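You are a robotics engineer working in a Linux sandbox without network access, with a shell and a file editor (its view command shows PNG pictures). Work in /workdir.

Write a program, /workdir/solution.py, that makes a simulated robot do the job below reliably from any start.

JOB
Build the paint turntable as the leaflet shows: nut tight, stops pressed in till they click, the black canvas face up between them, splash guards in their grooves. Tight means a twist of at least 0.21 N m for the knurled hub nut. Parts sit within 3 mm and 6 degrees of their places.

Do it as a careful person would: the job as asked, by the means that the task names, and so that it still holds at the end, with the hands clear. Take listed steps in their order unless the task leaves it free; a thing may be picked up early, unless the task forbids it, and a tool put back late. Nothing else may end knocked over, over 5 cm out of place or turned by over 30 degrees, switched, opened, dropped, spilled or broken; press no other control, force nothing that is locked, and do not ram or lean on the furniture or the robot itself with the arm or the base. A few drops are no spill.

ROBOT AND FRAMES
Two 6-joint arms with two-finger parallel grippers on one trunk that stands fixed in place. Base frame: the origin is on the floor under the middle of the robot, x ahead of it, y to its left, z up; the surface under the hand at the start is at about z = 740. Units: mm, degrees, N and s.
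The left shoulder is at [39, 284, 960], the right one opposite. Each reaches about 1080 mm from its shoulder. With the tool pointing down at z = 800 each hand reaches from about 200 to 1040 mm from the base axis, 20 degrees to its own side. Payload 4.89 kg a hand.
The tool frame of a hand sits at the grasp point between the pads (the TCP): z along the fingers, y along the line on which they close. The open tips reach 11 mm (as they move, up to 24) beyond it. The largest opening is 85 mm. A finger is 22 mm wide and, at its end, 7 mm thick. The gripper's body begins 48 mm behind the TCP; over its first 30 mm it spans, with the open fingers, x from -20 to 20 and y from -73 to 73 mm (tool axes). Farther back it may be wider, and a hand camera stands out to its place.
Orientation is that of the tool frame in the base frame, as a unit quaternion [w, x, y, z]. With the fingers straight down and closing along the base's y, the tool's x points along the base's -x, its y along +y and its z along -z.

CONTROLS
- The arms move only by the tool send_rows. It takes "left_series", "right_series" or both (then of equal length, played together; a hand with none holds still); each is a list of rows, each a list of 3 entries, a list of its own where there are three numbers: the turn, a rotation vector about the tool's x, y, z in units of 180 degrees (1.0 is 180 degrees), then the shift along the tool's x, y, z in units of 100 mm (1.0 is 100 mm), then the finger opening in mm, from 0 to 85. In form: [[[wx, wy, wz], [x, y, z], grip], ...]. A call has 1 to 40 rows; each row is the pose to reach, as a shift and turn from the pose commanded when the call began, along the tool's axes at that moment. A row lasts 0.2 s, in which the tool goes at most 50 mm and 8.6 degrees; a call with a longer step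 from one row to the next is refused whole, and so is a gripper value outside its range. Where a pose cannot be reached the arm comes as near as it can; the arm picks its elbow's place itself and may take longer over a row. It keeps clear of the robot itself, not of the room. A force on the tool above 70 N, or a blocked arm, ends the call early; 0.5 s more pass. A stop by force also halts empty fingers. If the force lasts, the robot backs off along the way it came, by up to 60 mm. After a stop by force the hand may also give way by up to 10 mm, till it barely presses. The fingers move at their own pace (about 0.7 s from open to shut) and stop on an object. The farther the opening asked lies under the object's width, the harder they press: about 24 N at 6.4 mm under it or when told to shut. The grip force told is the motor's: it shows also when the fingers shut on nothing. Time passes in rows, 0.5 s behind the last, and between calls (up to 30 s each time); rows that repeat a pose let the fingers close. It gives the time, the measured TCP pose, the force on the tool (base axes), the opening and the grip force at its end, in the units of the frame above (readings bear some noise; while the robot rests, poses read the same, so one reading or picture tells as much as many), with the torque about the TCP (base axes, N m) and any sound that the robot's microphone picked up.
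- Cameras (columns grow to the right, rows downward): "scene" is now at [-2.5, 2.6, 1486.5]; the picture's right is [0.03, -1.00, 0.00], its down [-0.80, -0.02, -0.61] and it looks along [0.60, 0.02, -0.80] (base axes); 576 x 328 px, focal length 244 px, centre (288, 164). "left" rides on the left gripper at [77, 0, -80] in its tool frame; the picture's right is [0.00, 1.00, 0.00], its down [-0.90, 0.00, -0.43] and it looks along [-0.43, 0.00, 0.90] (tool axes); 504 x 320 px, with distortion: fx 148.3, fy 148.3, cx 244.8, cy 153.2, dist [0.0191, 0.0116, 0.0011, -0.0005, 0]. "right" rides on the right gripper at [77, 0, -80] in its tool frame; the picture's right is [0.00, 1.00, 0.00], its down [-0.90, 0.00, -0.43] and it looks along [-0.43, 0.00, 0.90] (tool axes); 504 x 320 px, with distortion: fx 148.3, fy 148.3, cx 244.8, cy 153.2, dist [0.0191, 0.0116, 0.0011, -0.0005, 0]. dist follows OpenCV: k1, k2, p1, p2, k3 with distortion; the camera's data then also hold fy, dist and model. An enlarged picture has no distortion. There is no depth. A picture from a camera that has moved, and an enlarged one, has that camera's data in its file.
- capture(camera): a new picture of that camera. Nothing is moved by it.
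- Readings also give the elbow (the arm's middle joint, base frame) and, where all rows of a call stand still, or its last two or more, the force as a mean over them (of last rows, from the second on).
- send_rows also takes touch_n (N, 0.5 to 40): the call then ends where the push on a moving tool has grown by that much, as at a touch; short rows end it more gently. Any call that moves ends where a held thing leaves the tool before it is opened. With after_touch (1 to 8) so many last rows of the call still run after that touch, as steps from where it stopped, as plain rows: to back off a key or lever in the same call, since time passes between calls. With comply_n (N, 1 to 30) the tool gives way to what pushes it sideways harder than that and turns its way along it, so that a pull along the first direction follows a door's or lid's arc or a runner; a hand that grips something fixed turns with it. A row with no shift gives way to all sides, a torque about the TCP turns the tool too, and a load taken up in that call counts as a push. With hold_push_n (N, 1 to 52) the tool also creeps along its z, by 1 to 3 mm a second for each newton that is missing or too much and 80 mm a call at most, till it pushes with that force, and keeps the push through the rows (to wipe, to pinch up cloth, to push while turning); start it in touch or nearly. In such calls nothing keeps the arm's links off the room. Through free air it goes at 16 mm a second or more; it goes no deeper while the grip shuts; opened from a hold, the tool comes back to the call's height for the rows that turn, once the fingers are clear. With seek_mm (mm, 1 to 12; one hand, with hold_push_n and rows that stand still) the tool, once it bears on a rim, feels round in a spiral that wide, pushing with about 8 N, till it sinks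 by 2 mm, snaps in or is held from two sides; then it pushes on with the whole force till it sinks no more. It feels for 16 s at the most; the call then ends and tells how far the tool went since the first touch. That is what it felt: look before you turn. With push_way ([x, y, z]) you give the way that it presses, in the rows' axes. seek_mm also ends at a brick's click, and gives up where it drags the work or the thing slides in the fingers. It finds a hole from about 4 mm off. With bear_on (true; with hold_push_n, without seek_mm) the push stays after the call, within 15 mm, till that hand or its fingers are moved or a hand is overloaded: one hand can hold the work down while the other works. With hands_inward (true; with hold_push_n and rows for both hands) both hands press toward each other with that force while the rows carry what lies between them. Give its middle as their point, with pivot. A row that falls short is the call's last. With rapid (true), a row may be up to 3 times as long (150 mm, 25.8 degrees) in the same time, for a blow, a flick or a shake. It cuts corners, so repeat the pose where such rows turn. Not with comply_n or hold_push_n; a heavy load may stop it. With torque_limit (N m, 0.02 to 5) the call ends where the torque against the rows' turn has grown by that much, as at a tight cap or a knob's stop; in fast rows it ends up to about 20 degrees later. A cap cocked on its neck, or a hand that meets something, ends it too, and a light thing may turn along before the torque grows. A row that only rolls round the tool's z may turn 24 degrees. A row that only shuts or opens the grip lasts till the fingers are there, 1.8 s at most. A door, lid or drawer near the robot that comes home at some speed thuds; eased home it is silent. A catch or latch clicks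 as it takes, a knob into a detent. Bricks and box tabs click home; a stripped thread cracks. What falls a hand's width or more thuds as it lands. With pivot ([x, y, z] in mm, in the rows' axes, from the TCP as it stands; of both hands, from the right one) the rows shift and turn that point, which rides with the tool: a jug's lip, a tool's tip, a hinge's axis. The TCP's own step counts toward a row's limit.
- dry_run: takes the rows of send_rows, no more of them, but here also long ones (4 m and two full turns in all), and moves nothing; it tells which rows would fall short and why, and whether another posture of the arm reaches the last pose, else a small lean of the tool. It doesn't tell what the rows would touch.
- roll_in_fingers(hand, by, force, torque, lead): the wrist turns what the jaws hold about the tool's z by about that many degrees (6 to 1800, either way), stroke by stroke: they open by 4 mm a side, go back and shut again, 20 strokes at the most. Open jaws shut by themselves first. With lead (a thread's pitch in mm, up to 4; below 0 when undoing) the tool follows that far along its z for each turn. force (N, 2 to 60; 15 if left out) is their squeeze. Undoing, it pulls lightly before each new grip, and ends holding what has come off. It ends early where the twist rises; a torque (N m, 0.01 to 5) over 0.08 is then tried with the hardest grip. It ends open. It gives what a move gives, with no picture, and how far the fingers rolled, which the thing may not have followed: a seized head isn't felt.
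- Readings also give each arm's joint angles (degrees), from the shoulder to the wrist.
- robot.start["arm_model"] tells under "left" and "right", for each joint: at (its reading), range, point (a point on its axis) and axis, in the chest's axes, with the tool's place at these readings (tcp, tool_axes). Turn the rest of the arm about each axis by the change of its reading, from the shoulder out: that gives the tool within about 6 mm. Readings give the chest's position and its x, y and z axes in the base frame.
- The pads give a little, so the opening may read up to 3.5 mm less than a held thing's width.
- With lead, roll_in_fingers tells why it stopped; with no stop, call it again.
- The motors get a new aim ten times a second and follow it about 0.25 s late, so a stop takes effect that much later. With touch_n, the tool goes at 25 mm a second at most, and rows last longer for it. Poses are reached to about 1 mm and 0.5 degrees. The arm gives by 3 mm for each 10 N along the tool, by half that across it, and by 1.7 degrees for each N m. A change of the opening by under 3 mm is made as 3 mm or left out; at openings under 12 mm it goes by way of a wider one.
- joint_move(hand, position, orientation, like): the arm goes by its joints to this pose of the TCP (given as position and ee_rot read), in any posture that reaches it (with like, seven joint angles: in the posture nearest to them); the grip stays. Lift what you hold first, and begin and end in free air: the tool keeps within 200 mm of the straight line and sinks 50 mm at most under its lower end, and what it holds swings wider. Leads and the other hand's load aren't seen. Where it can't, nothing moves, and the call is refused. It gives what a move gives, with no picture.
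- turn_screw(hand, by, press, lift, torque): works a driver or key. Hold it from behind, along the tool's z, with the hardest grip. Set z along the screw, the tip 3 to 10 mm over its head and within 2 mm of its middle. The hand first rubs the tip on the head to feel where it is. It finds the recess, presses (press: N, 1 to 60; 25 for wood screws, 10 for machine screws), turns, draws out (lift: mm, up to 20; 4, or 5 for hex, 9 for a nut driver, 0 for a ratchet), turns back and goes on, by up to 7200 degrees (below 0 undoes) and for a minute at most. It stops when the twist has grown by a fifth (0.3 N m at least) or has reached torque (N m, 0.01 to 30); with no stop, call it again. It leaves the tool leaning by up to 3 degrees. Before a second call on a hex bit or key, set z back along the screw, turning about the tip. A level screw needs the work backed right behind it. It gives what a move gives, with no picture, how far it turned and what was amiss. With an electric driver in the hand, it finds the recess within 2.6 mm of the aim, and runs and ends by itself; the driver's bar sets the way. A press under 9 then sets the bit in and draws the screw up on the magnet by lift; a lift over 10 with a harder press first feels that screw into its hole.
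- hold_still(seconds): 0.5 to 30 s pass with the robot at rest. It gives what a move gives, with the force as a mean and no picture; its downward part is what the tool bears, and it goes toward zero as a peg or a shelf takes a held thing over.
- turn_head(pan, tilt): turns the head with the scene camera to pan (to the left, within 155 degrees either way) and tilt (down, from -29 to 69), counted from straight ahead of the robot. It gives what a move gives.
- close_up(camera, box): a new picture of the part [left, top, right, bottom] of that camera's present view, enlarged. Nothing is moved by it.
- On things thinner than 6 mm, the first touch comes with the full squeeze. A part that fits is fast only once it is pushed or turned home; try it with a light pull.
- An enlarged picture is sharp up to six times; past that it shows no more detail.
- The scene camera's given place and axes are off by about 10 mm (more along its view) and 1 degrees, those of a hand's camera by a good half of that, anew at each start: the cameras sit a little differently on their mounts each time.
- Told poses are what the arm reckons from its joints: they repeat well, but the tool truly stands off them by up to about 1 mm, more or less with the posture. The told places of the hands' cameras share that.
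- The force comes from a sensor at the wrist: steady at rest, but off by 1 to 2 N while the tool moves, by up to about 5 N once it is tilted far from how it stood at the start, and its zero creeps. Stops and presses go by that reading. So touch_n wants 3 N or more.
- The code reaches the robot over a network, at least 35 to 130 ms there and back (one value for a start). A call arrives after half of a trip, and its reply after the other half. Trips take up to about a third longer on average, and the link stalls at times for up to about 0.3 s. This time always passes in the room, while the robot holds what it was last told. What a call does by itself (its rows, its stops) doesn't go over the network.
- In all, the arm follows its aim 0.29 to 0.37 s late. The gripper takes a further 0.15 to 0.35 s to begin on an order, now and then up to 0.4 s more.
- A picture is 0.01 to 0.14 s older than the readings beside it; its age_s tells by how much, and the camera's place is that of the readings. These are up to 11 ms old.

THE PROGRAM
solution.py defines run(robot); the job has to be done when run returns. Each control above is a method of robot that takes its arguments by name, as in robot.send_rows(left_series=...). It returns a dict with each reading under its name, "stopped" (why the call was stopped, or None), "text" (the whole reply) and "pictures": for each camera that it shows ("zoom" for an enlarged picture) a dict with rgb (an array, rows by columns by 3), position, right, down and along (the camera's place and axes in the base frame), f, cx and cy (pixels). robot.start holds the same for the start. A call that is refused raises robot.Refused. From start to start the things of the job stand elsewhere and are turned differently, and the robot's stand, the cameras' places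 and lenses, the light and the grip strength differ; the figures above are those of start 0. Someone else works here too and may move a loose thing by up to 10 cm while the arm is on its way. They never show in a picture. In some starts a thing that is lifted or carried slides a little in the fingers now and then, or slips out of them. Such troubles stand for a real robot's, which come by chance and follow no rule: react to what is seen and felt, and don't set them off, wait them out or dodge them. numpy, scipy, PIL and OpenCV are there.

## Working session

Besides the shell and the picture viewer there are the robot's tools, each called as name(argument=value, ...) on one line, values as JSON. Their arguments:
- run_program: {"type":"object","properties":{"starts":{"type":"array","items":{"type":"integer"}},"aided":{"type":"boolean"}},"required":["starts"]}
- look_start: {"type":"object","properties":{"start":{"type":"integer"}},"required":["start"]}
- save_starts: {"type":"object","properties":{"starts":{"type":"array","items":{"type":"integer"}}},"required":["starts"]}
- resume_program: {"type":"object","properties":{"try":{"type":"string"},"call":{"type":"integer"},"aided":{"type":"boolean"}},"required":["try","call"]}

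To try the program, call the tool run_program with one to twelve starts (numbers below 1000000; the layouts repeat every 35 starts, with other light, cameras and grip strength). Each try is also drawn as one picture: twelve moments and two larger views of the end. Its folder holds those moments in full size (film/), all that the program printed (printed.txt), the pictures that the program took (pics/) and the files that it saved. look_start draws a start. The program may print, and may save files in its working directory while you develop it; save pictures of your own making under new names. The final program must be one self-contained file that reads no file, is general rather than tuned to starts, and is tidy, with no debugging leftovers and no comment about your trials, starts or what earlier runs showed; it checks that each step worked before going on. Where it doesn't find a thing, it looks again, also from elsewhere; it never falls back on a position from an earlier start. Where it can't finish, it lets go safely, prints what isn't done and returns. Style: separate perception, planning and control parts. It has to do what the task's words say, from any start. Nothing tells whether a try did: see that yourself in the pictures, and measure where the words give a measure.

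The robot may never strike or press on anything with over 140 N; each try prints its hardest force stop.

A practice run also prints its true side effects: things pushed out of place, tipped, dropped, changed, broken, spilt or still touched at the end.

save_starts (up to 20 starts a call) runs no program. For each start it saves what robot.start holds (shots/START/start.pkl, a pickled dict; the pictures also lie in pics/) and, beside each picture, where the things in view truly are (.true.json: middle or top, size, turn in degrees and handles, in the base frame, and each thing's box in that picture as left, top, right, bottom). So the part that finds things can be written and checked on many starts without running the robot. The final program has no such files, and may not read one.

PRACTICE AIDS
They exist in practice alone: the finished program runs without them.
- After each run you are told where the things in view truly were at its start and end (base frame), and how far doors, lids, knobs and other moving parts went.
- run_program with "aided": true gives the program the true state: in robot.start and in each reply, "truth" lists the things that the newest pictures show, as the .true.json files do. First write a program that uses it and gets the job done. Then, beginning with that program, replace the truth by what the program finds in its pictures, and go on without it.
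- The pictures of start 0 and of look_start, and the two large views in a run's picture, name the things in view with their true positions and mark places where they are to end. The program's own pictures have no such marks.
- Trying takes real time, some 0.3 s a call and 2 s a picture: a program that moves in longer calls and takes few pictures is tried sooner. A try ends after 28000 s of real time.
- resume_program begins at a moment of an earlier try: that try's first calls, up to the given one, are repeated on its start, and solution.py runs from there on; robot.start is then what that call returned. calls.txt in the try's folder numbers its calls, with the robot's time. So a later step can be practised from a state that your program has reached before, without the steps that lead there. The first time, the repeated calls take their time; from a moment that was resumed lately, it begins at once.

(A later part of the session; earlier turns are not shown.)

```bash
cd /workdir && cat src/a_head.py src/b_geom.py src/c_kit.py
```

```text
"""Builds the paint turntable of the leaflet with two arms and their hand cameras.

Parts of this file: geometry, perception, planning, control, and the job's steps.
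Units are mm, degrees, N and s; places are in the robot's base frame.
"""
import collections
import functools
import itertools
import math

import cv2
import numpy as np
from scipy.optimize import least_squares
from scipy.spatial.distance import cdist
from scipy.spatial.transform import Rotation

# ======================================================================================
# Geometry
# ======================================================================================

EX, EY, EZ = np.eye(3)
TOOL_DOWN = np.diag([-1.0, 1.0, -1.0])


def vec(*values):
    return np.array(values, float)


def unit(v):
    return v / np.linalg.norm(v, axis=-1, keepdims=True)


def rot(rotvec):
    """Rotation matrix of a rotation vector in degrees."""
    return Rotation.from_rotvec(rotvec, degrees=True).as_matrix()


def rotvec_of(R):
    return Rotation.from_matrix(R).as_rotvec(degrees=True)


def heading(yaw):
    return vec(math.cos(math.radians(yaw)), math.sin(math.radians(yaw)), 0.0)


def wrap(angle, period=360.0):
    return (angle + period / 2) % period - period / 2


class Pose:
    """A rigid placement: axes R and origin p."""

    def __init__(self, p=(0.0, 0.0, 0.0), R=None):
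        self.p = np.array(p, float)
        self.R = np.eye(3) if R is None else np.array(R, float)

    def __matmul__(self, other):
        return Pose(self.p + self.R @ other.p, self.R @ other.R)

    def __call__(self, points):
        return np.asarray(points, float) @ self.R.T + self.p

    def inv(self):
        return Pose(-self.R.T @ self.p, self.R.T)

    def shifted(self, by):
        return Pose(self.p + by, self.R)

    def raised(self, dz):
        return self.shifted(dz * EZ)

    def at_height(self, z):
        return self.raised(z - self.p[2])

    def turned(self, rotvec, about=None):
        """Turned by a rotation vector of the outer frame, about a point (its own origin by default)."""
        about = self.p if about is None else about
        Q = rot(rotvec)
        return Pose(about + Q @ (self.p - about), Q @ self.R)

    def toward(self, other, t):
        return Pose(self.p + t * (other.p - self.p), self.R @ rot(t * rotvec_of(self.R.T @ other.R)))

    def gap(self, other):
        """Distance and angle to another pose."""
        return np.linalg.norm(other.p - self.p), np.linalg.norm(rotvec_of(self.R.T @ other.R))

    def levelled(self):
        return upright(*self.p, self.yaw)

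    @property
    def yaw(self):
        return bearing_of(self.R[:, 0])

    @property
    def tilt(self):
        return math.degrees(math.acos(np.clip(self.R[2, 2], -1, 1)))


def upright(x, y, z, yaw=0.0):
    return Pose((x, y, z), rot(yaw * EZ))


def tool_down(p, yaw=0.0, lean=0.0):
    """A tool pointing down, its camera on the side opposite to heading(yaw), its tip leant toward that heading."""
    return Pose(p, rot(yaw * EZ) @ rot(-lean * EY) @ TOOL_DOWN)


def tool_level(p, yaw, pitch, camera_side):
    """A tool pointing along heading(yaw) and pitched down, its fingers one over the other."""
    z, y = heading(yaw), camera_side * EZ
    return Pose(p, rot(pitch * np.cross(EZ, z)) @ np.c_[np.cross(y, z), y, z])


def bearing_of(v):
    return math.degrees(math.atan2(v[1], v[0]))


def flat(v):
    return v * vec(1, 1, 0)


class Solid:
    """A box with half sizes along the axes of a pose or, if round, the cylinder about its z axis that fits in it."""

    def __init__(self, pose, half, is_round=False):
        self.pose, self.half, self.is_round = pose, np.array(half, float), is_round

    def placed(self, pose):
        return Solid(pose @ self.pose, self.half, self.is_round)

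    def grown(self, by):
        return Solid(self.pose, self.half + by, self.is_round)

    def hides(self, eye, points, slack=0.15):
        """Which of the points lie behind this solid, as seen from the eye."""
        o, d = (eye - self.pose.p) @ self.pose.R, (points - eye) @ self.pose.R
        d, half = np.where(np.abs(d) < 1e-9, 1e-9, d), self.half - slack
        near, far = (-half - o) / d, (half - o) / d
        enter, leave = np.minimum(near, far).max(axis=1), np.maximum(near, far).min(axis=1)
        if self.is_round:
            a, b = (d[:, :2] ** 2).sum(axis=1), d[:, :2] @ o[:2]
            root = np.sqrt(np.maximum(b * b - a * (o[:2] @ o[:2] - half[0] ** 2), 0))
            enter, leave = np.maximum(enter, (-b - root) / a), np.minimum(leave, (-b + root) / a)
        return np.maximum(enter, 0) < np.minimum(leave, 1)


class Solids:
    """Many solids, stacked for measuring distances."""

    def __init__(self, solids):
        self.p, self.R = np.array([s.pose.p for s in solids]), np.array([s.pose.R for s in solids])
        self.half, self.is_round = np.array([s.half for s in solids]), np.array([s.is_round for s in solids])

    def distances(self, points):
        """The distance of each point from each solid, below 0 inside it; a row for each solid."""
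        q = np.abs((points - self.p[:, None]) @ self.R)
        q[self.is_round, :, 0] = np.hypot(q[self.is_round, :, 0], q[self.is_round, :, 1])
        q[self.is_round, :, 1] = 0
        d = q - self.half[:, None]
        return np.sqrt((np.maximum(d, 0) ** 2).sum(axis=-1)) + np.minimum(d.max(axis=-1), 0)


def block(low, high):
    return Solid(Pose(np.add(low, high) / 2), np.abs(np.subtract(high, low)) / 2)


def slab(half_x, half_y, low, high, x=0.0, y=0.0):
    return block((x - half_x, y - half_y, low), (x + half_x, y + half_y, high))


def drum(radius, low, high):
    return Solid(Pose((0, 0, (low + high) / 2)), (radius, radius, (high - low) / 2), True)


# ======================================================================================
# The kit: each shape has its origin in the middle of its foot
# ======================================================================================

TABLE_Z = 740.0
PLATE_TOP, SPINDLE_TOP, POST_TOP, GROOVE = 17.0, 47.0, 87.0, 122.5
HUB_DECK, STUD_TOP, BAR_HEIGHT, STOP_CIRCLE, NUT_PITCH = 24.0, 57.0, 14.0, 82.0, 1.5
QUARTERS = (0.0, 90.0, 180.0, 270.0)


def ring(radius, z, x=0.0, y=0.0):
    """Edge samples, as rows of place and direction, round a level circle."""
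    t = np.linspace(0, 2 * math.pi, int(12 + 3 * radius), endpoint=False)
    return np.c_[x + radius * np.cos(t), y + radius * np.sin(t), np.full(len(t), z), -np.sin(t), np.cos(t), 0 * t]


def line(start, end, spacing):
    start, way = np.array(start, float), np.subtract(end, start)
    count = max(2, round(np.linalg.norm(way) / spacing))
    t = (np.arange(count) + 1.0) / (count + 1)
    return np.c_[start + t[:, None] * way, np.tile(unit(way), (count, 1))]


def outline(corners, z, spacing):
    return np.vstack([line((*a, z), (*b, z), spacing) for a, b in zip(corners, [*corners[1:], corners[0]])])


def rectangle(half_x, half_y, x=0.0, y=0.0):
    return [(x + half_x, y + half_y), (x - half_x, y + half_y), (x - half_x, y - half_y), (x + half_x, y - half_y)]


def prism(corners, low, high, spacing):
    uprights = [line((*c, low), (*c, high), spacing) for c in corners]
    return np.vstack([outline(corners, low, spacing), outline(corners, high, spacing), *uprights])


def placed_edges(edges, pose):
    return np.c_[pose(edges[:, :3]), edges[:, 3:] @ pose.R.T]


def four_times(edges):
    return np.vstack([placed_edges(edges, upright(0, 0, 0, yaw)) for yaw in QUARTERS])


class Shape:
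    """What a kind of thing looks like and what room it takes.

    face is the solid whose top shows its colour, period the turn after which it looks the same (0 if round),
    barrels are upright round walls (radius, low, high) whose outline depends on where they are seen from.
    """

    def __init__(self, name, colour, period, solids, edges, barrels=(), face=None):
        self.name, self.colour, self.period = name, colour, period
        self.solids, self.edges, self.barrels = solids, np.vstack(edges), barrels
        self.height = self.edges[:, 2].max()
        self.radius = np.hypot(self.edges[:, 0], self.edges[:, 1]).max()
        self._describe_face(face or solids[0])

    def _describe_face(self, face):
        """Places to sample when searching: the face's core, spots all over it, its rim from inside and outside."""
        half, circle = face.half, np.array([heading(30.0 * k) for k in range(12)])
        self.detail = min(half[:2].max() / 14, half[:2].min(), max(3.5, half[:2].min() / 22))
        self.apart = np.clip(1.2 * half, 8, 140) * (1.6 if self.period == 180 else 1.0)
        self.core = face.pose(0.72 * half[:2].min() * circle[::2] + half[2] * EZ)
        if face.is_round:
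            spots, rim, outward = np.vstack([0.6 * circle, 0.82 * circle]), circle, circle
        else:
            spots = np.array([(x, y, 0) for x in np.linspace(-0.92, 0.92, 12) for y in (-0.7, 0, 0.7)])
            outward = np.repeat(circle[::3], 2, axis=0)
            rim = outward + np.cross(EZ, outward) * np.tile([[0.4], [-0.4]], (4, 1))
        self.spots = face.pose((spots + EZ) * half)
        self.inside = face.pose((rim + EZ) * half - outward * np.minimum(3.0, 0.6 * half))
        self.outside = face.pose((rim + EZ) * half + outward * 3.5)
        points, normal = self.edges[:, :3], face.pose.R[:, 2]
        hidden = np.any([s.hides(face.pose(1e4 * EZ), points + 0.3 * normal) for s in self.solids], axis=0)
        on_top = ((points - face.pose.p) @ normal > half[2] - 0.8) & (np.abs(self.edges[:, 3:] @ normal) < 0.5)
        self.crest = self.edges[on_top & ~hidden]
        self.outline = (self.crest if self.radius > 50 else self.edges)[::2, :3]

    def edges_from(self, eye):
        """All edge samples, with the outlines of round walls for an eye in the shape's frame."""
        found, bearing = [self.edges], bearing_of(eye)
        for radius, low, high in self.barrels:
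            if math.hypot(eye[0], eye[1]) > 1.5 * radius:
                spread = math.degrees(math.acos(radius / math.hypot(eye[0], eye[1])))
                for foot in (radius * heading(bearing + spread), radius * heading(bearing - spread)):
                    found.append(line(foot + low * EZ, foot + high * EZ, 2.0))
        return np.vstack(found)


def _base():
    half = [(110.6, 110.6), (119.25, 110.6), (119.25, 117.6), (125.75, 117.6), (125.75, 110.6), (134.2, 110.6)]
    top = half + [(134.2, 134.2)] + [c[::-1] for c in half[:0:-1]]
    post = [outline(top, POST_TOP, 3.0)]
    post += [line((*c, PLATE_TOP), (*c, POST_TOP), 9.0) for c in rectangle(11.85, 11.85, GROOVE, GROOVE)]
    post += [line((134, -110, PLATE_TOP), (134, 110, PLATE_TOP), 6.0)]
    solids = [slab(134, 134, 0, PLATE_TOP), drum(5, PLATE_TOP, SPINDLE_TOP - 3),
              drum(3.2, PLATE_TOP, SPINDLE_TOP)]
    solids += [slab(11.8, 11.8, PLATE_TOP, POST_TOP, x, y) for x, y in rectangle(GROOVE, GROOVE)]
    return Shape("base", "wood", 90, solids, [four_times(np.vstack(post)), ring(3.2, SPINDLE_TOP)],
                 [(5, PLATE_TOP + 14, SPINDLE_TOP - 4)])


def _hub():
    lug = [(13.2, 13.2), (23.5, 13.2), (19.0, 19.0), (13.2, 23.5)]
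    lugs = four_times(np.vstack([outline(lug, 30, 1.5), line((13.2, 13.2, 24), (23.5, 13.2, 24), 2.0),
                                 line((13.2, 13.2, 24), (13.2, 23.5, 24), 2.0)]))
    solids = [drum(27.8, 0, HUB_DECK - 0.4), drum(5, HUB_DECK, STUD_TOP - 4),
              drum(3, HUB_DECK, STUD_TOP)]
    solids += [slab(3.5, 3.5, HUB_DECK, 30, x, y) for x, y in rectangle(16.7, 16.7)]
    return Shape("hub", "purple", 90, solids, [ring(28, 0.3), ring(27.9, HUB_DECK - 0.4), lugs, ring(3.0, STUD_TOP)],
                 [(28, 1, HUB_DECK - 1), (5, 32, STUD_TOP - 5)])


def _bar(colour, notch_up):
    flat, notched = (0.0, BAR_HEIGHT) if notch_up else (BAR_HEIGHT, 0.0)
    middle = BAR_HEIGHT / 2
    edges = [outline(rectangle(100, 12), flat, 4.0), outline(rectangle(12.5, 12), middle, 3.0),
             ring(5.8, flat), ring(5.8, middle)]
    solids = [slab(12.5, 12, flat, middle)]
    for side in (1, -1):
        edges += [outline(rectangle(43.75, 12, side * 56.25), notched, 4.0)]
        edges += [ring(3.6, z, side * STOP_CIRCLE) for z in (0.0, BAR_HEIGHT)]
        edges += [line((side * 100, y, 0), (side * 100, y, BAR_HEIGHT), 3.0) for y in (12, -12)]
        solids += [slab(43.75, 12, 0, BAR_HEIGHT, side * 56.25)]
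    return Shape(colour + " cross arm", colour, 180, solids, edges, face=slab(100, 12, 0, BAR_HEIGHT))


def _disc(name, colour, radius, bore, height):
    """Its rims are bevelled."""
    edges = [ring(radius - 0.3, height - 0.1), ring(bore, height), ring(radius - 0.2, 0.1)]
    return Shape(name, colour, 0, [drum(radius - 0.3, 0, height - 0.1)], edges,
                 [(radius - 0.1, 1, height - 1)] if height > 5 else [])


def _leaflet():
    """The board leans back from its foot, which runs along x; it faces +y."""
    board = Pose((0, 0, 3), rot(-60.5 * EX)) @ Pose((0, -151.5, 0))
    edges = placed_edges(outline(rectangle(211.7, 151.5), 0, 10.0), board)
    return Shape("leaflet", "paper", 360, [slab(211.7, 151.5, -3, 0).placed(board)], [edges])


def _board(name, colour, period, half_x, half_y, height, spacing):
    return Shape(name, colour, period, [slab(half_x, half_y, 0, height)],
                 [prism(rectangle(half_x, half_y), 0, height, spacing)])


BASE, HUB, LEAFLET = _base(), _hub(), _leaflet()
ORANGE_BAR, GREEN_BAR = _bar("orange", True), _bar("green", False)
WASHER = _disc("washer", "steel", 17.0, 5.85, 2.0)
BEARING = _disc("thrust bearing", "steel", 20.0, 5.9, 11.0)
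NUT = _disc("hub nut", "black", 15.75, 5.25, 14.0)
STOP = Shape("stop", "red", 0, [drum(12.8, 0, 9.3), drum(5, 9, 21), drum(3, 9, 24), drum(3.5, -10, 0)],
             [ring(12.8, 0), ring(12.85, 9.3), ring(3, 24)], [(13, 1, 8.5), (5, 12, 20)])
CANVAS = _board("canvas", "black", 90, 75, 75, 18, 5.0)
GUARD = _board("splash guard", "white", 180, 117, 2.5, 95, 5.0)
GUARD.edges = np.vstack([GUARD.edges] + [line((x, -2.5, 95), (x, 2.5, 95), 0.6) for x in (117, -117)])


class Thing:
    """A thing of some shape where it is believed to be, and the thing that it is mounted on."""

    def __init__(self, shape, pose):
        self.shape, self.pose, self.parent = shape, pose, None

    def solids(self):
        return [s.placed(self.pose) for s in self.shape.solids]

    def rides_on(self, other):
        return self is other or (self.parent is not None and self.parent.rides_on(other))
```

```bash
cd /workdir && cat src/d_see.py src/e_kin.py
```

```text
# ======================================================================================
# Perception: finding the kit's shapes in pictures
# ======================================================================================

FREE = 50.0
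RESTING = vec(FREE, FREE, 0.05, 0.1, 0.1, FREE)
UNSURE = vec(FREE, FREE, 6.0, 1.0, 1.0, FREE)

# hue and its tolerance, range of saturation, range of brightness against that of the picture
COLOURS = {
    "wood": (36, 16, (0.16, 0.58), (0.5, 9)), "orange": (27, 14, (0.47, 9), (0.5, 9)),
    "green": (148, 22, (0.36, 9), (0.25, 9)), "purple": (268, 22, (0.32, 9), (0.25, 9)),
    "red": (358, 14, (0.52, 9), (0.35, 9)), "black": (0, 360, (-9, 0.45), (-9, 0.62)),
    "steel": (0, 360, (-9, 0.22), (0.45, 9)), "white": (0, 360, (-9, 0.2), (1.0, 9)),
    "paper": (0, 360, (-9, 0.3), (0.7, 9))}


def nudged(pose, x, axes=np.eye(3)):
    """A pose shifted by x[:3] and turned by x[3:], both along the given axes."""
    return pose.turned(axes @ x[3:]).shifted(axes @ x[:3])


def sample(image, pixels):
    pixels = np.asarray(pixels, np.float32)
    blocks = [cv2.remap(image, block, None, cv2.INTER_LINEAR, borderMode=cv2.BORDER_REPLICATE)
              for block in np.array_split(pixels, 1 + len(pixels) // 30000)]
    return np.concatenate(blocks)


def within(value, limits, softness):
    return np.clip(0.5 + np.minimum(value - limits[0], limits[1] - value) / softness, 0, 1)


def unhidden(eye, points, solids):
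    """Which of the points none of the solids hides from the eye."""
    seen = np.ones(len(points), bool)
    if len(points) and len(solids):
        middle = points.mean(axis=0)
        spread, way = np.linalg.norm(points - middle, axis=1).max(), middle - eye
        centres = np.array([s.pose.p for s in solids]) - eye
        off_line = centres - np.clip(centres @ way / (way @ way), 0, 1)[:, None] * way
        for k in np.flatnonzero(np.linalg.norm(off_line, axis=1) - spread
                                < np.linalg.norm([s.half for s in solids], axis=1)):
            seen &= ~solids[k].hides(eye, points)
    return seen


class View:
    """An undistorted picture, its camera, and the robot's own solids that may hide things in it."""

    def __init__(self, picture, correction=Pose(), blockers=(), brightness=None):
        axes = np.c_[picture["right"], picture["down"], picture["along"]]
        self.told = Pose(picture["position"], Rotation.from_matrix(axes).as_matrix())
        self.camera, self.blockers = self.told @ correction, list(blockers)
        self.f, self.centre = picture["f"], vec(picture["cx"], picture["cy"]) - 0.5
        self.rgb = cv2.GaussianBlur(np.asarray(picture["rgb"], np.float32) / 255, (0, 0), 0.8)
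        self.lab = cv2.cvtColor(self.rgb, cv2.COLOR_RGB2Lab)
        self.hsv = cv2.cvtColor(self.rgb, cv2.COLOR_RGB2HSV)
        self.size = vec(*self.lab.shape[1::-1])
        self.faint = 0.35 + 1.6 * np.median(np.linalg.norm(np.gradient(self.lab, axis=0), axis=-1))
        self.brightness = brightness or float(np.percentile(self.hsv[..., 2], 60))

    def project(self, points, camera=None):
        camera = camera or self.camera
        q = (points - camera.p) @ camera.R
        return self.centre + self.f * q[..., :2] / np.maximum(q[..., 2:], 1e-3)

    def covers(self, pixels, border=2.0):
        return np.all((pixels >= border) & (pixels <= self.size - 1 - border), axis=-1)

    def shows(self, points, solids=()):
        """Which of the points lie in the picture and behind nothing."""
        seen = self.covers(self.project(points))
        seen[seen] = unhidden(self.camera.p, points[seen], [*self.blockers, *solids])
        return seen

    def pixel_size(self, point):
        return max((point - self.camera.p) @ self.camera.R[:, 2], 40.0) / self.f

    def tint(self, colour):
        """How much each pixel looks like a colour, from 0 to 1."""
        hue, tolerance, saturation, brightness = COLOURS[colour]
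        return (within(wrap(self.hsv[..., 0] - hue), (-tolerance, tolerance), 8)
                * within(self.hsv[..., 1], saturation, 0.12)
                * within(self.hsv[..., 2] / self.brightness, brightness, 0.25)).astype(np.float32)

    def edge_field(self, blur):
        """The direction across the edge at each pixel as a doubled angle, weighted by how plain the edge is."""
        dy, dx = np.gradient(cv2.GaussianBlur(self.lab, (0, 0), blur), axis=(0, 1))
        xx, yy, xy = (dx * dx).sum(axis=-1), (dy * dy).sum(axis=-1), (dx * dy).sum(axis=-1)
        slope = np.sqrt(xx + yy) + 1e-6
        return (np.dstack([xx - yy, 2 * xy]) / (slope * (slope + 3.0 / math.hypot(1, blur)))[..., None]).astype("f4")

    def edge_offsets(self, pixels, normals, width):
        """For each sample, the offset along its normal to the likeliest edge nearby, and how plain that edge is."""
        steps = np.arange(-math.ceil(2.5 * width) - 2, math.ceil(2.5 * width) + 2.1, 0.5)
        across = pixels[:, None] + steps[:, None] * normals[:, None]
        along = normals[:, None, ::-1] * vec(1, -1)
        profile = sum(sample(self.lab, across + t * along) for t in (-1.2, 0.0, 1.2)) / 3
        slope = np.linalg.norm(profile[:, 2:] - profile[:, :-2], axis=-1)
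        before, here, after, steps = slope[:, :-2], slope[:, 1:-1], slope[:, 2:], steps[2:-2]
        merit = ((here >= before) & (here > after)) * np.sqrt(here) * np.exp(-0.5 * (steps / (1.3 * width)) ** 2)
        merit *= here ** 2 / (here ** 2 + self.faint ** 2)
        pick = np.arange(len(pixels)), merit.argmax(axis=1)
        a, b, c = before[pick], here[pick], after[pick]
        offsets = steps[pick[1]] + np.clip(0.25 * (a - c) / np.minimum(a - 2 * b + c, -1e-6), -0.5, 0.5)
        return offsets, (merit[pick] > 0) * b ** 4 / (b ** 4 + self.faint ** 4)


class Match:
    """The visible edges of a shape at a pose, paired with the edges in a view."""

    def __init__(self, view, shape, pose, others, width):
        edges = shape.edges_from(pose.inv()(view.camera.p))
        edges = edges[unhidden(pose.inv()(view.camera.p), edges[:, :3], shape.solids)]
        seen = view.shows(pose(edges[:, :3]), others)
        edges, self.shown = edges[seen], seen.mean()
        pixels = view.project(pose(edges[:, :3]))
        ways = view.project(pose(edges[:, :3] + 0.1 * edges[:, 3:])) - pixels
        plain = np.linalg.norm(ways, axis=1) > 0.02 / view.pixel_size(pose.p)
        self.view, self.points, self.count = view, edges[plain, :3], int(plain.sum())
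        self.normals = unit(ways[plain])[:, ::-1] * vec(-1, 1)
        self.offsets, self.weights = np.zeros(0), np.zeros(0)
        if self.count:
            self.offsets, self.weights = view.edge_offsets(pixels[plain], self.normals, width)
        self.targets = (pixels[plain] * self.normals).sum(axis=1) + self.offsets
        self.tolerance = max(0.9, 0.42 / view.pixel_size(pose.p))

    def errors(self, pose, camera=None):
        return (self.view.project(pose(self.points), camera) * self.normals).sum(axis=1) - self.targets

    def agreement(self, errors):
        """How many samples have an edge right where they should."""
        return float((self.weights / (1 + (errors / self.tolerance) ** 4)).sum())


class Fit:
    """A pose with the share of its visible edges that the views bear out, and of its face that has its colour."""

    def __init__(self, views, shape, pose, others):
        self.pose, self.matches = pose, [Match(view, shape, pose, others, 1.5) for view in views]
        self.count, self.shown = sum(m.count for m in self.matches), max(m.shown for m in self.matches)
        self.support = sum(m.agreement(m.offsets) for m in self.matches) / max(self.count, 20)
        spots, own, tints = pose(shape.spots), [s.placed(pose) for s in shape.solids], []
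        for view in views:
            seen = view.shows(spots, [*own, *others])
            tints += list(sample(view.tint(shape.colour), view.project(spots)[None])[0, seen])
        self.colour = float(np.mean(tints)) if tints else 0.6
        self.merit = self.support * min(1.0, 0.3 + self.colour)


def refine(views, shape, guess, spread=RESTING, others=(), capture=2.5, axes=np.eye(3)):
    """Fits the shape's edges to those in the views; spread is the doubt of the guess along and about the axes."""
    if not shape.period:
        spread = np.where(np.abs(np.r_[0, 0, 0, guess.R[:, 2] @ axes]) > 0.9, 0.01, spread)
    x = np.zeros(6)
    for share in (1.0, 0.7, 0.45, 0.3, 0.15, 0.0, 0.0):
        pose, rows, errors, weights, widths = nudged(guess, x, axes), [], [], [], []
        probes = [nudged(guess, x + 0.01 * e, axes) for e in np.eye(6)]
        for view in views:
            pixel = view.pixel_size(pose.p)
            width = min(max(share * capture / pixel, 0.4 / pixel, 1.2), 14.0)
            match = Match(view, shape, pose, others, width)
            errors.append(match.errors(pose))
            rows.append(np.array([match.errors(probe) - errors[-1] for probe in probes]).T / 0.01)
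            weights.append(match.weights * min(1.0, 30 / max(match.count, 1)) / (0.3 * width) ** 2)
            widths.append(np.full(match.count, max(0.6 * width, 0.6 / pixel)))
        J, error, weight, width = map(np.concatenate, (rows, errors, weights, widths))
        step = np.zeros(6)
        for _ in range(4):
            w = weight / (1 + ((error + J @ step) / width) ** 2) ** 2
            step = -np.linalg.solve(J.T @ (w[:, None] * J) + np.diag(spread ** -2), J.T @ (w * error) + x / spread ** 2)
        x += step
    return Fit(views, shape, nudged(guess, x, axes), others)


def thinned(rows, count):
    return rows[np.unique(np.linspace(0, len(rows) - 1, count).astype(int))]


def rough_poses(view, shape, guess, reach, turn, count, others):
    """The likeliest poses as high as the guess and within reach and turn of it, by colour and edge directions."""
    pixel = view.pixel_size(guess.p)
    step = max(1.3 * pixel, shape.detail)
    ticks = step * np.arange(-(reach // step), reach // step + 1)
    places = np.stack(np.meshgrid(ticks, ticks, 0), axis=-1).reshape(-1, 3)
    places = guess.levelled()(places[np.linalg.norm(places, axis=1) <= reach])
    spin = min(turn, shape.period / 2)
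    turns = np.linspace(-spin, spin, 1 + 2 * math.ceil(math.radians(spin) * shape.radius / step))
    axes = np.array([rot(t * EZ) @ guess.R for t in turns])
    tint = view.tint(shape.colour)

    def colour_at(points):
        pixels = view.project(points)
        return np.where(view.covers(pixels), sample(tint, pixels), 0.3).mean(axis=1)

    core = colour_at(places[:, None] + shape.core @ guess.R.T)
    if reach > 2 * shape.apart[:2].min():
        core *= view.shows(places + guess.R @ shape.core.mean(axis=0), others)
    places = places[np.argsort(-core)[:max(int((core > 0.33).sum()), 50)][:max(300000 // len(axes), 2000)]]
    colour = np.concatenate([colour_at(places[:, None] + thinned(shape.spots, 14) @ R.T) for R in axes])
    best = np.argsort(-colour)[:40000]
    places, axes, colour = places[best % len(places)], axes[best // len(places)], colour[best]
    crest = thinned(shape.crest, 48)
    points = places[:, None] + crest[:, :3] @ axes.transpose(0, 2, 1)
    pixels = view.project(points)
    way = unit(view.project(points + 0.1 * crest[:, 3:] @ axes.transpose(0, 2, 1)) - pixels + 1e-9)
    field = sample(view.edge_field(max(0.5, 0.45 * step / pixel)), pixels) * view.covers(pixels)[..., None]
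    edges = field[..., 0] * (way[..., 1] ** 2 - way[..., 0] ** 2) - field[..., 1] * 2 * way[..., 0] * way[..., 1]
    inside, outside = (colour_at(places[:, None] + rim @ axes.transpose(0, 2, 1))
                       for rim in (shape.inside, shape.outside))
    score, found = edges.mean(axis=1) + 0.25 * colour + 0.3 * (inside - outside), []
    while len(found) < count and score.max() > 0.2:
        k = score.argmax()
        found.append(Pose(places[k], axes[k]))
        score[np.linalg.norm((places - places[k]) @ axes[k] / shape.apart, axis=1) < 1] = 0
    return found


def search(view, shape, guess, reach, turn=180.0, count=3, spread=RESTING, others=()):
    """Fits of a shape that stands as high as the guess and within reach of it, the best first."""
    capture = 1.3 * max(shape.detail, 1.3 * view.pixel_size(guess.p))
    fits = []
    for pose in rough_poses(view, shape, guess, reach, turn, count, others):
        tries = [refine([view], shape, pose, spread, others, capture)]
        if 0.25 < tries[0].merit < 0.8 and shape.period and shape.height < 30:
            way = pose.p - view.camera.p
            parallax = flat(way) * shape.height / max(-way[2], 50)
            tries += [refine([view], shape, tries[0].pose.shifted(k * parallax), spread, others) for k in (0.5, 1.0)]
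        if shape.period == 180 and tries[0].merit > 0.3:
            tries += [refine([view], shape, slid, spread, others, capture)
                      for slid in rough_poses(view, shape, tries[0].pose, min(reach, 120), 0, 1, ())]
        fits.append(max(tries, key=lambda fit: fit.merit))
    return sorted(fits, key=lambda fit: -fit.merit)


def mount_error(matches, pose):
    """From one camera's matches of a resting thing: the error of its mount, the thing's pose, the worst agreement."""
    spread = vec(FREE, FREE, 0.15, 0.1, 0.1, FREE, 5.0, 5.0, 12.0, 0.6, 0.6, 0.6)

    def errors(x):
        return [m.errors(nudged(pose, x[:6]), m.view.told @ nudged(Pose(), x[6:])) for m in matches]

    def residuals(x):
        weighted = [e * np.sqrt(m.weights * min(1.0, 30 / max(m.count, 1)) / (1 + (m.offsets / m.tolerance) ** 4))
                    / (0.4 * m.tolerance) for m, e in zip(matches, errors(x))]
        return np.concatenate([*weighted, x / spread])

    x = least_squares(residuals, np.zeros(12), x_scale=spread).x
    worst = min(m.agreement(e / 2) / max(m.agreement(m.offsets), 1.0) for m, e in zip(matches, errors(x)))
    return nudged(Pose(), x[6:]), nudged(pose, x[:6]), worst


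def gripper_blockers(opening):
    """Solids in the tool frame that hide things from the hand's own camera."""
    tip, half = tip_reach(opening), opening / 2
    solids = [block((-22, -40, -100), (22, 40, -52))]
    for side in (1, -1):
        solids += [block((-11.8, side * (half - 0.6), tip - 40), (11.8, side * (half + 8.5), tip + 0.8)),
                   block((-9, side * half, tip - 45), (9, side * (half + 16), tip - 6)),
                   block((-21, side * min(half, 15), -95), (21, side * 80, tip - 34))]
    return solids


# ======================================================================================
# Planning: the arms' kinematics and clearances
# ======================================================================================

SHOULDER = vec(60.0, 420.0, 960.0)
UPPER_ARM, FOREARM, WRIST_LINK, HAND_LENGTH = 425.0, 392.0, 100.0, 242.0
UPPER_ARM_OFFSET, FOREARM_OFFSET, HAND_OFFSET = 138.0, 7.0, 134.0
JOINT_LOW = vec(-165, -90, 9, -62, -165, -171)
JOINT_HIGH = vec(165, 108, 160, 268, 165, 171)
MIRROR = {"left": vec(1, 1, 1), "right": vec(1, -1, 1)}


def tip_reach(opening):
    """How far the fingertips reach beyond the TCP."""
    return math.sqrt(57.15 ** 2 - (opening / 2 - 4.9) ** 2) - 32.0


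def _arm_plane(swivel):
    """Returns the normal of the arm's plane and a function from an angle off the vertical to a direction in it."""
    out = heading(-swivel)
    return np.cross(EZ, out), lambda t: math.sin(math.radians(t)) * out + math.cos(math.radians(t)) * EZ


def _wrist_axes(q):
    normal, way = _arm_plane(q[0])
    slope = q[1] + q[2] - q[3] + 90
    z = math.sin(math.radians(q[4])) * way(slope + 90) - math.cos(math.radians(q[4])) * normal
    return way(slope), z


def solve_joints(side, tool, flipped=False, near_roll=0.0):
    """The six joint angles for a tool pose, or None; flipped picks the wrist that lies over a level tool."""
    m = MIRROR[side]
    p, R = tool.p * m, tool.R * np.outer(m, m)
    wrist = p - HAND_LENGTH * R[:, 2] - SHOULDER
    span = math.hypot(wrist[0], wrist[1])
    if span < HAND_OFFSET + 40:
        return None
    swivel = -math.degrees(math.atan2(wrist[1], wrist[0]) + math.asin(HAND_OFFSET / span))
    normal, way = _arm_plane(swivel)
    sign = -1 if flipped else 1
    bend = sign * math.degrees(math.acos(np.clip(-R[:, 2] @ normal, -1, 1)))
    slope = math.degrees(math.atan2(sign * R[:, 2] @ way(90), sign * R[2, 2])) - 90
    end = wrist - WRIST_LINK * way(slope)
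    r, h = end @ way(90), end[2]
    cosine = (r * r + h * h - UPPER_ARM ** 2 - FOREARM ** 2) / (2 * UPPER_ARM * FOREARM)
    if abs(cosine) > 1:
        return None
    elbow = math.acos(cosine)
    lift = math.atan2(r, h) - math.atan2(FOREARM * math.sin(elbow), UPPER_ARM + FOREARM * math.cos(elbow))
    lift, elbow = math.degrees(lift), math.degrees(elbow)
    pitch = wrap(lift + elbow + 90 - slope - 103) + 103
    x0 = -way(slope)
    roll = -math.degrees(math.atan2(R[:, 0] @ np.cross(R[:, 2], x0), R[:, 0] @ x0))
    return vec(swivel, lift, elbow, pitch, bend, near_roll + wrap(roll - near_roll))


def tool_pose(side, q):
    """The tool pose at these joint angles."""
    normal, way = _arm_plane(q[0])
    a, z = _wrist_axes(q)
    p = (SHOULDER - HAND_OFFSET * normal + UPPER_ARM * way(q[1]) + FOREARM * way(q[1] + q[2])
         + WRIST_LINK * a + HAND_LENGTH * z)
    m = MIRROR[side]
    return Pose(p * m, np.c_[-a, np.cross(a, z), z] @ rot(-q[5] * EZ) * np.outer(m, m))


def joints_allowed(q):
    return q is not None and bool(np.all(q >= JOINT_LOW) and np.all(q <= JOINT_HIGH)) and q[4] > 7


def _chain(start, end, count, radius):
    return np.c_[np.linspace(start, end, count), np.full(count, radius)]


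def link_balls(side, q):
    """Balls (x, y, z, radius) that cover the arm from the shoulder to the gripper's body."""
    normal, way = _arm_plane(q[0])
    a, z = _wrist_axes(q)
    upper = SHOULDER - UPPER_ARM_OFFSET * normal
    elbow = SHOULDER - FOREARM_OFFSET * normal + UPPER_ARM * way(q[1])
    w1 = elbow + FOREARM * way(q[1] + q[2])
    w2 = w1 - (HAND_OFFSET - FOREARM_OFFSET) * normal
    w3 = w2 + WRIST_LINK * a
    balls = np.vstack([
        _chain(upper, upper + UPPER_ARM * way(q[1]), 9, 60.0), _chain(elbow, w1, 15, 42.0),
        _chain(w1 + 22 * normal, w2, 7, 42.0), _chain(w2 - 22 * a, w3, 6, 42.0),
        _chain(w3 - 32 * z, w3 + 112 * z, 9, 40.0)])
    balls[:, :3] *= MIRROR[side]
    return balls


@functools.lru_cache(maxsize=None)
def gripper_balls(opening):
    """Balls in the tool frame that cover the fingers, their links and the camera."""
    tip, half = tip_reach(opening), opening / 2
    knuckle = vec(0, 54 + 0.14 * opening, -72 - 0.09 * opening)
    parts = [_chain((x, half + 3.5, tip - 3.5), (x, half + 3.5, tip - 36), 6, 3.5) for x in (-7.5, 0, 7.5)]
    parts += [_chain((0, half + 7, tip - 13), (0, half + 8, tip - 40), 4, 6.5),
              _chain((0, half + 21, tip - 54), knuckle, 5, 13.0), _chain(knuckle, (0, 30, -88), 3, 12.0),
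              _chain((0, 12, -70), (0, 24, -88), 2, 21.0)]
    finger = np.vstack(parts)
    extras = np.vstack([_chain((82, 0, -93), (45, 0, -114), 3, 19.0), _chain((-45, 0, -90), (-45, 0, -106), 2, 17.0)])
    return np.vstack([finger, finger * vec(1, -1, 1, 1), extras])


def placed_balls(balls, pose):
    return np.c_[pose(balls[:, :3]), balls[:, 3]]
```

```bash
cd /workdir && cat src/f_plan.py
```

```text
# ======================================================================================
# Planning: the bench as it is known, free paths, grasps and viewpoints
# ======================================================================================

PARKED = {"left": tool_down((340, 510, 1100)), "right": tool_down((340, -510, 1150))}
OTHER = {"left": "right", "right": "left"}
HAND_CAMERA = Pose((77, 0, -80), rot(-25.35 * EY) @ rot(90 * EZ))
SIDE_COST = {"left": 0.0, "right": 0.5}
LINK_MARGIN, ARM_MARGIN, TRAVEL_MARGIN = 12.0, 10.0, 14.0


class Setback(Exception):
    """A step went wrong in a way that is worth another try."""


class NoWay(Setback):
    """An arm cannot get to a pose."""


class Bench:
    """The things found so far and the holders they came in."""

    def __init__(self):
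        self.things, self.holders = [], []
        self.base = self.leaflet = None

    def all(self, shape):
        return [t for t in self.things if t.shape is shape]

    def solids(self, without=()):
        things = [t for t in (self.base, self.leaflet, *self.things) if t and t not in without]
        return [s for t in things for s in t.solids()] + self.holders

    def obstacles(self, without=()):
        """The solids, the table, and the ground behind the leaflet, which no camera surveys."""
        behind = [slab(216, 156, -150, 6).placed(LEAFLET.solids[0].pose), block((-215, -600, 0), (215, -150, 275)),
                  block((-320, -600, 0), (320, -230, 275))]
        table = block((150, -1500, TABLE_Z - 100), (2000, 1500, TABLE_Z))
        return [table, *(s.placed(self.leaflet.pose) for s in behind), *self.solids(without)]

    def move(self, thing, pose):
        """Puts a thing at a pose, with all that is mounted on it."""
        change = pose @ thing.pose.inv()
        for rider in {thing, *(t for t in self.things if t.rides_on(thing))}:
            rider.pose = change @ rider.pose

    def add_holders(self):
        """Adds what the parts stand in or on, and the corner past the leaflet where the paint is kept."""
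        for shape, beyond, half_width, top in ((WASHER, 22, 17, 6), (STOP, 30, 17, 14), (GUARD, 20, 68, 28)):
            places = np.array([t.pose.p for t in self.all(shape)])
            first, last = max(itertools.product(places, places), key=lambda pair: np.linalg.norm(pair[0] - pair[1]))
            row = upright(*(first + last)[:2] / 2, TABLE_Z, bearing_of(last - first))
            self.holders.append(slab(np.linalg.norm(last - first) / 2 + beyond, half_width, 0, top).placed(row))
        self.holders += [drum(7, -18, 0).placed(t.pose) for t in self.all(WASHER)]
        canvas = self.all(CANVAS)[0].pose
        self.holders += [slab(x, y, -40, 0).placed(canvas) for x, y in ((72, 33), (33, 72))]
        corner = upright(canvas.p[0], self.leaflet.pose.p[1], TABLE_Z)
        self.holders += [block((x, -500, 0), (500, y, 195)).placed(corner) for x, y in ((10, -95), (80, -55))]


def arm_balls(side, q, opening):
    return np.vstack([link_balls(side, q), placed_balls(gripper_balls(opening), tool_pose(side, q))])


def load_balls(shape, pose_in_tool):
    points = np.vstack([thinned(shape.edges, 90)[:, :3], shape.edges[shape.edges[:, 2].argmin(), :3]])
    points = np.vstack([points, *(s.pose(-s.half[2] * EZ) for s in shape.solids)])
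    return np.c_[pose_in_tool(points), np.zeros(len(points))]


def hand_balls(opening, shape=None, pose_in_tool=None):
    """Balls in the tool frame that cover the gripper and what it holds."""
    return np.vstack([gripper_balls(opening), *([load_balls(shape, pose_in_tool)] if shape else [])])


class Space:
    """The room that one arm has between solids and the balls of the other arm."""

    def __init__(self, side, solids, other_arm):
        self.side, self.solid_list, self.solids, self.other_arm = side, solids, Solids(solids), other_arm

    def gaps(self, q, body):
        """How far the arm with this hand keeps from each solid, and from the other arm."""
        links = link_balls(self.side, q) + vec(0, 0, 0, LINK_MARGIN)
        balls = np.vstack([links, placed_balls(body, tool_pose(self.side, q))])
        apart = cdist(balls[:, :3], self.other_arm[:, :3]) - balls[:, 3:] - self.other_arm[:, 3]
        return np.r_[(self.solids.distances(balls[:, :3]) - balls[:, 3]).min(axis=1), apart.min() - ARM_MARGIN]

    def joints(self, tool):
        q = solve_joints(self.side, tool)
        return q if joints_allowed(q) else None

    def cost(self, tool, body, least_gap=-0.4):
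        """How cramped a tool pose is; infinite if it is out of reach or touches something."""
        q = self.joints(tool)
        if q is None:
            return math.inf
        gaps = self.gaps(q, body)
        if gaps.min() < least_gap:
            return math.inf
        room = np.r_[q - JOINT_LOW, JOINT_HIGH - q]
        return np.exp(-gaps / 7).sum() + 0.7 * np.exp(-room / 9).sum() + 0.1 * (q[5] / 90) ** 2

    def line_cost(self, tools, body, least_gap=-0.4):
        """The mean cost along straight moves through some tool poses."""
        costs = [self.cost(tools[0], body, least_gap)]
        for a, b in zip(tools, tools[1:]):
            count = max(1, math.ceil(a.gap(b)[0] / 22))
            for k in range(count):
                if costs[-1] < math.inf:
                    costs.append(self.cost(a.toward(b, (k + 1) / count), body, least_gap))
            if costs[-1] == math.inf or np.abs(self.joints(a) - self.joints(b)).max() > 60:
                return math.inf
        return np.mean(costs)

    def lets_pass(self, shape, poses):
        """Tells whether a thing gets through some poses without closing in on a solid."""
        steps = [a.toward(b, t) for a, b in zip(poses, poses[1:]) for t in np.linspace(0, 1, 2 + int(a.gap(b)[0] / 8))]
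        gaps = (self.solids.distances(pose(shape.edges[::2, :3])).min(axis=1) for pose in steps)
        least = np.minimum(next(gaps) - 0.3, 4.0)
        return all(np.all(gap >= least) for gap in gaps)

    def raised(self, tool, z):
        """Joint angles with the tool as it is turned but at a height, drawn toward the shoulder as reach requires."""
        inward = unit(flat(SHOULDER * MIRROR[self.side] - tool.p))
        options = (self.joints(tool.at_height(max(z, tool.p[2])).shifted(10 * k * inward)) for k in range(25))
        return next((q for q in options if q is not None), None)

    def route(self, start, goal, body, upside=None):
        """Joint angles to pass on the way to a tool pose; upside is the tool's direction that has to stay up."""
        end, here = self.joints(goal), tool_pose(self.side, start)
        if end is None:
            raise NoWay(f"the {self.side} arm does not reach {goal.p.round()}")
        ends = np.minimum(self.gaps(start, body), self.gaps(end, body))

        def free(a, b, margin):
            count = 2 + int(np.abs((b - a) * vec(1, 1, 0.7, 0.4, 0.4, 0.2)).sum() / 1.2)
            for t in sorted(np.linspace(0, 1, count), key=lambda t: (t * 7.3) % 1):
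                q = a + t * (b - a)
                if np.any(self.gaps(q, body) < np.minimum(margin, ends - 1.0)):
                    return False
                if upside is not None and (tool_pose(self.side, q).R @ upside)[2] < 0.85:
                    return False
            return True

        heights = [z for z in range(int(min(here.p[2], goal.p[2])) + 30, 1300, 35)]
        lifts = [[self.raised(here, z), self.raised(goal, z)] for z in heights]
        detours = [[a, self.joints(here.toward(goal, 0.5).shifted(vec(dx, dy, 0)).at_height(z)), b]
                   for (a, b), z in zip(lifts[2::2], heights[2::2]) for dx in (0, -150) for dy in (150, -150, 0)]
        for margin in (TRAVEL_MARGIN, TRAVEL_MARGIN / 3):
            for vias in ([], *lifts, *detours):
                stations = [start, *vias, end]
                if all(q is not None for q in vias) and all(free(a, b, margin) for a, b in zip(stations, stations[1:])):
                    return stations[1:]
        raise NoWay(f"no free path for the {self.side} arm to {goal.p.round()}")

    def seen_share(self, tool, points, opening, carried=()):
        """The share of the points that the hand's camera would see from a tool pose."""
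        camera = tool @ HAND_CAMERA
        q = camera.inv()(points)
        inside = (np.abs(q[:, 0]) < 1.4 * q[:, 2]) & (np.abs(q[:, 1]) < 0.9 * q[:, 2])
        own = [s.placed(tool) for s in (*gripper_blockers(opening), *carried)]
        return (inside & unhidden(camera.p, points, [*own, *self.solid_list])).mean()

    def viewpoint(self, tools, points, body, opening, carried=()):
        """Of some tool poses, the earlier ones preferred, a free one that shows the points well."""
        best, best_score = None, -math.inf
        for rank, tool in enumerate(tools):
            score = self.seen_share(tool, points, opening, carried) - 0.3 * rank / len(tools)
            if score > best_score:
                score -= 0.05 * self.cost(tool, body, 8.0)
                if score > best_score:
                    best, best_score = tool, score
        if best is None:
            raise NoWay(f"no free viewpoint for the {self.side} hand")
        return best


def poses_around(tool):
    """Poses near a tool pose and turned like it, the nearest first."""
    shifts = [vec(x, y, z) for x in range(-30, 151, 30) for y in (0, 40, -40, 75, -75) for z in (0, 35, 70)]
    ahead = upright(0, 0, 0, bearing_of(-tool.R[:, 0])).R
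    return [tool.shifted(ahead @ s) for s in sorted(shifts, key=np.linalg.norm)]


def poses_facing(point, distance, yaw=0.0, lean=0.0):
    """Tool poses whose camera looks at a point from about this distance, turn and lean, the closest to these first."""
    options = itertools.product(range(-180, 180, 30), (0, 12, 24, 36), (0, 40, 90))
    poses = []
    for turn, more_lean, farther in sorted(options, key=lambda o: abs(o[0]) / 60 + o[1] / 12 + o[2] / 50):
        tool = tool_down((0, 0, 0), yaw + turn, lean + more_lean)
        camera = point - (distance + farther) * (tool.R @ unit(vec(-0.14, 0, 1)))
        poses.append(tool.shifted(camera - tool(HAND_CAMERA.p)))
    return poses


class Grasp:
    """A way to hold a thing: the tool's pose in the thing's frame as it closes and once it has lifted.

    The hand comes from back, opened to wide; drop is how far over a floor the thing is let go, for the fingertips' sake.
    """

    def __init__(self, tool, width, wide, back, cost=0.0, lifted=None, drop=0.0):
        self.tool, self.width, self.wide, self.back, self.cost = tool, width, wide, back, cost
        self.lifted, self.drop = lifted or tool, drop
        self.shut, self.release = width - 8.0 if width > 20 else 0.0, min(wide, width + 11)


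def tips_at(point, tool, width):
    """The tool so shifted that its fingertips, shut on this width, end at a point."""
    return Pose(point - tool.R[:, 2] * tip_reach(width), tool.R)


def touching(point, tool):
    """The tool so shifted that the lowest part of its shut fingertips lies at a point."""
    corners = np.array([(*c, tip_reach(0)) for c in rectangle(10.5, 6.5)]) @ tool.R.T
    return Pose(point - np.average(corners, axis=0, weights=np.exp(corners[:, 2].min() - corners[:, 2])), tool.R)


def round_grasps(width, tips, leans, rise):
    """Across a round thing, the fingertips this high over its foot."""
    grasps = []
    for yaw, lean, gap in itertools.product(range(0, 360, 15), leans, (13, 7)):
        corner = 11 * abs(math.sin(math.radians(lean)))
        height = tips + corner if tips > 0 else tips
        grasps.append(Grasp(tips_at(height * EZ, tool_down(EZ, yaw, lean), width), width, width + gap, rise * EZ,
                            abs(lean) / 25 + (13 - gap) / 10, drop=max(0.0, 1 + corner - height) * (tips < 0)))
    return grasps


def bar_grasps():
    grasps = []
    for yaw, offset, lean, roll in itertools.product((0, 180), (50, 65, 80, -50), (0, 10, 20, 30, 40), (0, 12, -12)):
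        tool = tool_down(EZ, yaw, lean).turned(roll * EX)
        tips = (2 + 11 * math.sin(math.radians(lean)) + abs(roll) / 3) * EZ - offset * heading(yaw)
        lifted = tips_at(tips, tool_down(EZ, yaw, lean), 24)
        cost = lean / 50 + abs(roll) / 8 + abs(offset - 50) / 200
        grasps += [Grasp(tips_at(tips, tool, 24), 24, wide, -45 * tool.R[:, 2], cost + (38 - wide) / 10, lifted)
                   for wide in (38, 32)]
    return grasps


def guard_grasps():
    return [Grasp(tips_at(71 * EZ - 17 * heading(yaw), tool_down(EZ, yaw, lean), 5), 5, 22, 50 * EZ, abs(lean) / 15)
            for yaw in (0, 180) for lean in (0, 12, -12)]


def canvas_grasps():
    """From the side near a corner, where the canvas overhangs its block; it swings level with the pads as it lifts."""
    grasps = []
    for edge, corner, skew, pitch, side in itertools.product(QUARTERS, (50, -50), range(-40, 41, 10),
                                                             (4, 8, 12, 16, 20), (1, -1)):
        tips, yaw = upright(0, 0, 0, edge)((-55, corner, 9)), edge + skew
        tool = tips_at(tips + pitch / 3 * EZ, tool_level(EZ, yaw, pitch, side), 18)
        grasps.append(Grasp(tool, 18, 52, -45 * heading(yaw), abs(skew) / 80 + pitch / 30,
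                            tips_at(tips, tool_level(EZ, yaw, 0, side), 18)))
    return grasps


GRASPS = {WASHER: round_grasps(34, -5, (0, 8, 16), 45), BEARING: round_grasps(40, 2, (0, 15, -15), 45),
          HUB: round_grasps(56, 6, (0, 15, -15, 30), 68), NUT: round_grasps(32, 2, (0, 15, -15), 45),
          STOP: round_grasps(26, 1.5, (0,), 45), ORANGE_BAR: bar_grasps(), GREEN_BAR: bar_grasps(),
          GUARD: guard_grasps(), CANVAS: canvas_grasps()}


LIFT_FREE = {GUARD: 22.0, STOP: 11.0, WASHER: 4.0}


class Seat:
    """Where a thing belongs on its parent.

    The poses are equally good and in the parent's frame; entry is how far above them the thing comes free;
    marks are points of the parent that the carrying hand's camera has to see to tell where the seat is,
    and turn is by how much that view may correct the parent's turn.
    """

    def __init__(self, parent, poses, entry, marks=None, turn=0.0):
        self.parent, self.poses, self.entry, self.marks, self.turn = parent, poses, entry, marks, turn

    def places(self):
        return [self.parent.pose @ p for p in self.poses]

    def nearest(self, pose):
        return min(self.places(), key=lambda p: sum(p.gap(pose)))


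def turns_at(x, z, yaws=range(0, 360, 15)):
    return [upright(x, 0, z, yaw) for yaw in yaws]


def way_out(space, thing, grasp):
    """Tool poses that lift a grasped thing free: straight up, or else sideways first. None if there are none."""
    tool, hold = thing.pose @ grasp.tool, grasp.tool.inv()
    rise = {GUARD: 112.0, HUB: 35.0}.get(thing.shape, 45.0)
    first = tool.raised(LIFT_FREE.get(thing.shape, 4.0) + 3)
    slides = [d * heading(yaw) for d in (15, 40, 70, 110) for yaw in range(0, 360, 30)]
    for slide in (0 * EX, *slides):
        path = [first, first.shifted(slide), tool.shifted(slide).raised(rise)]
        if (space.lets_pass(thing.shape, [pose @ hold for pose in path])
                and space.line_cost(path, gripper_balls(grasp.width), 0.9) < math.inf):
            return path
    return None


def best_place(space, grasp, places, entry):
    """The cost of the least cramped of some places for a thing in this grasp, and that place."""
    shut, options = gripper_balls(grasp.width), [(math.inf, 0)]
    tools = [place.raised(grasp.drop) @ grasp.lifted for place in places]
    rough = [space.cost(tool, shut) for tool in tools]
    for k in (k for k in np.argsort(rough)[:3] if rough[k] < math.inf):
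        away = tools[k].shifted(places[k].R @ grasp.back)
        options.append((space.line_cost([tools[k], tools[k].raised(entry + 12 - grasp.drop)], shut)
                        + 0.5 * space.line_cost([tools[k], away], gripper_balls(grasp.release)), k))
    cost, k = min(options)
    return cost, places[k]


Plan = collections.namedtuple("Plan", "cost side grasp place")


def grasp_plans(spaces, thing, seat):
    """Ways to move a thing to its seat with one grasp, the best first."""
    options, plans = [], []
    for space, grasp in itertools.product(spaces, GRASPS[thing.shape]):
        cost = space.cost(thing.pose @ grasp.tool, gripper_balls(grasp.wide))
        if cost < math.inf:
            options.append((cost + SIDE_COST[space.side] + grasp.cost, space, grasp))
    for cost, space, grasp in sorted(options, key=lambda option: option[0]):
        if sum(plan.side == space.side for plan in plans) >= 8:
            continue
        tool = thing.pose @ grasp.tool
        hover = tool.shifted(thing.pose.R @ grasp.back)
        cost += 0.5 * space.line_cost([tool, hover], gripper_balls(grasp.wide))
        if cost < math.inf:
            place_cost, place = best_place(space, grasp, seat.places(), seat.entry)
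            if place_cost < math.inf and way_out(space, thing, grasp):
                cost += 1.5 * (1 - space.seen_share(hover, thing.pose(thing.shape.core), grasp.wide))
                plans.append(Plan(cost + place_cost, space.side, grasp, place))
    return sorted(plans, key=lambda plan: plan.cost)


def drag_plans(spaces, bar):
    """Ways (side, tool, way) to draw a bar by a fingertip on its end to where it is easily grasped, the best first."""
    def hardship(pose):
        return min(space.cost(pose @ g.tool, gripper_balls(g.wide)) + g.cost for space in spaces
                   for g in GRASPS[bar.shape][::2] if g.cost < 1)

    shut, plans = gripper_balls(0), []
    for space, spot in itertools.product(spaces, bar.pose([(x, 0, BAR_HEIGHT) for x in (92, -92)])):
        tools = [touching(spot, tool_down(EZ, yaw).turned(lean * heading(axis)))
                 for yaw in range(-120, 121, 60) for axis in range(0, 360, 10) for lean in (10, 20, 30, 38, 45)]
        tools = cheapest(tools, lambda tool: space.cost(tool, shut) + 1 + tool.R[2, 2])[:6]
        for way in (d * heading(yaw) for d in (70, 110, 150) for yaw in range(0, 360, 30)) if tools else ():
            if space.lets_pass(bar.shape, [bar.pose, bar.pose.shifted(way)]):
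                ease = 2 * min(hardship(bar.pose.shifted(way)), 9) + np.linalg.norm(way) / 150
                plans += [(ease + space.line_cost([tool, tool.shifted(way), tool.shifted(way).raised(35)], shut)
                           + space.cost(tool, shut), space.side, tool, way) for tool in tools]
    return [plan[1:] for plan in cheapest(plans, lambda plan: plan[0])]


def cheapest(options, cost):
    """The options that are possible at all, the cheapest first."""
    costs = [cost(option) for option in options]
    return [options[k] for k in np.argsort(costs) if costs[k] < math.inf]


def bar_ends(bars):
    """Frames at the middle of the cross whose x runs out along each half of each bar."""
    return [bar.pose @ upright(0, 0, 0, yaw) for bar in bars for yaw in (0, 180)]


def straddle(end, radius, lean, opening):
    """The tool with a finger on either side of a bar's end, its camera outward."""
    return end @ tips_at(vec(radius, 0, 4 + lean / 30), tool_down(EZ, 180, lean), opening)


def pressing_poses(spaces, knobs):
    """The cost and, for each side, the tool pose that lays shut fingertips on one of two knobs."""
    best_cost, best_tools, shut = math.inf, None, gripper_balls(0)
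    for order in (knobs, knobs[::-1]):
        options = []
        for space, knob, other in zip(spaces, order, order[::-1]):
            tools = [(tips_at(knob, tool_down(EZ, yaw).turned(lean * np.cross(EZ, unit(knob - other))), 0), lean)
                     for yaw in range(-180, 180, 20) for lean in (0, 8, 16)]
            costs = [(space.line_cost([tool.raised(6), tool.raised(40)], shut) + lean / 10, tool) for tool, lean in tools]
            options.append([(cost, tool, arm_balls(space.side, space.joints(tool), 0)) for cost, tool in costs
                            if cost < math.inf and space.joints(tool) is not None])
        for a, b in itertools.product(*options):
            if a[0] + b[0] < best_cost:
                apart = (cdist(a[2][:, :3], b[2][:, :3]) - a[2][:, 3:] - b[2][:, 3]).min()
                cost = a[0] + b[0] + 8 * math.exp(-(apart - 35) / 12)
                if apart > 35 and cost < best_cost:
                    best_cost, best_tools = cost, {spaces[0].side: a[1], spaces[1].side: b[1]}
    return best_cost, best_tools
```

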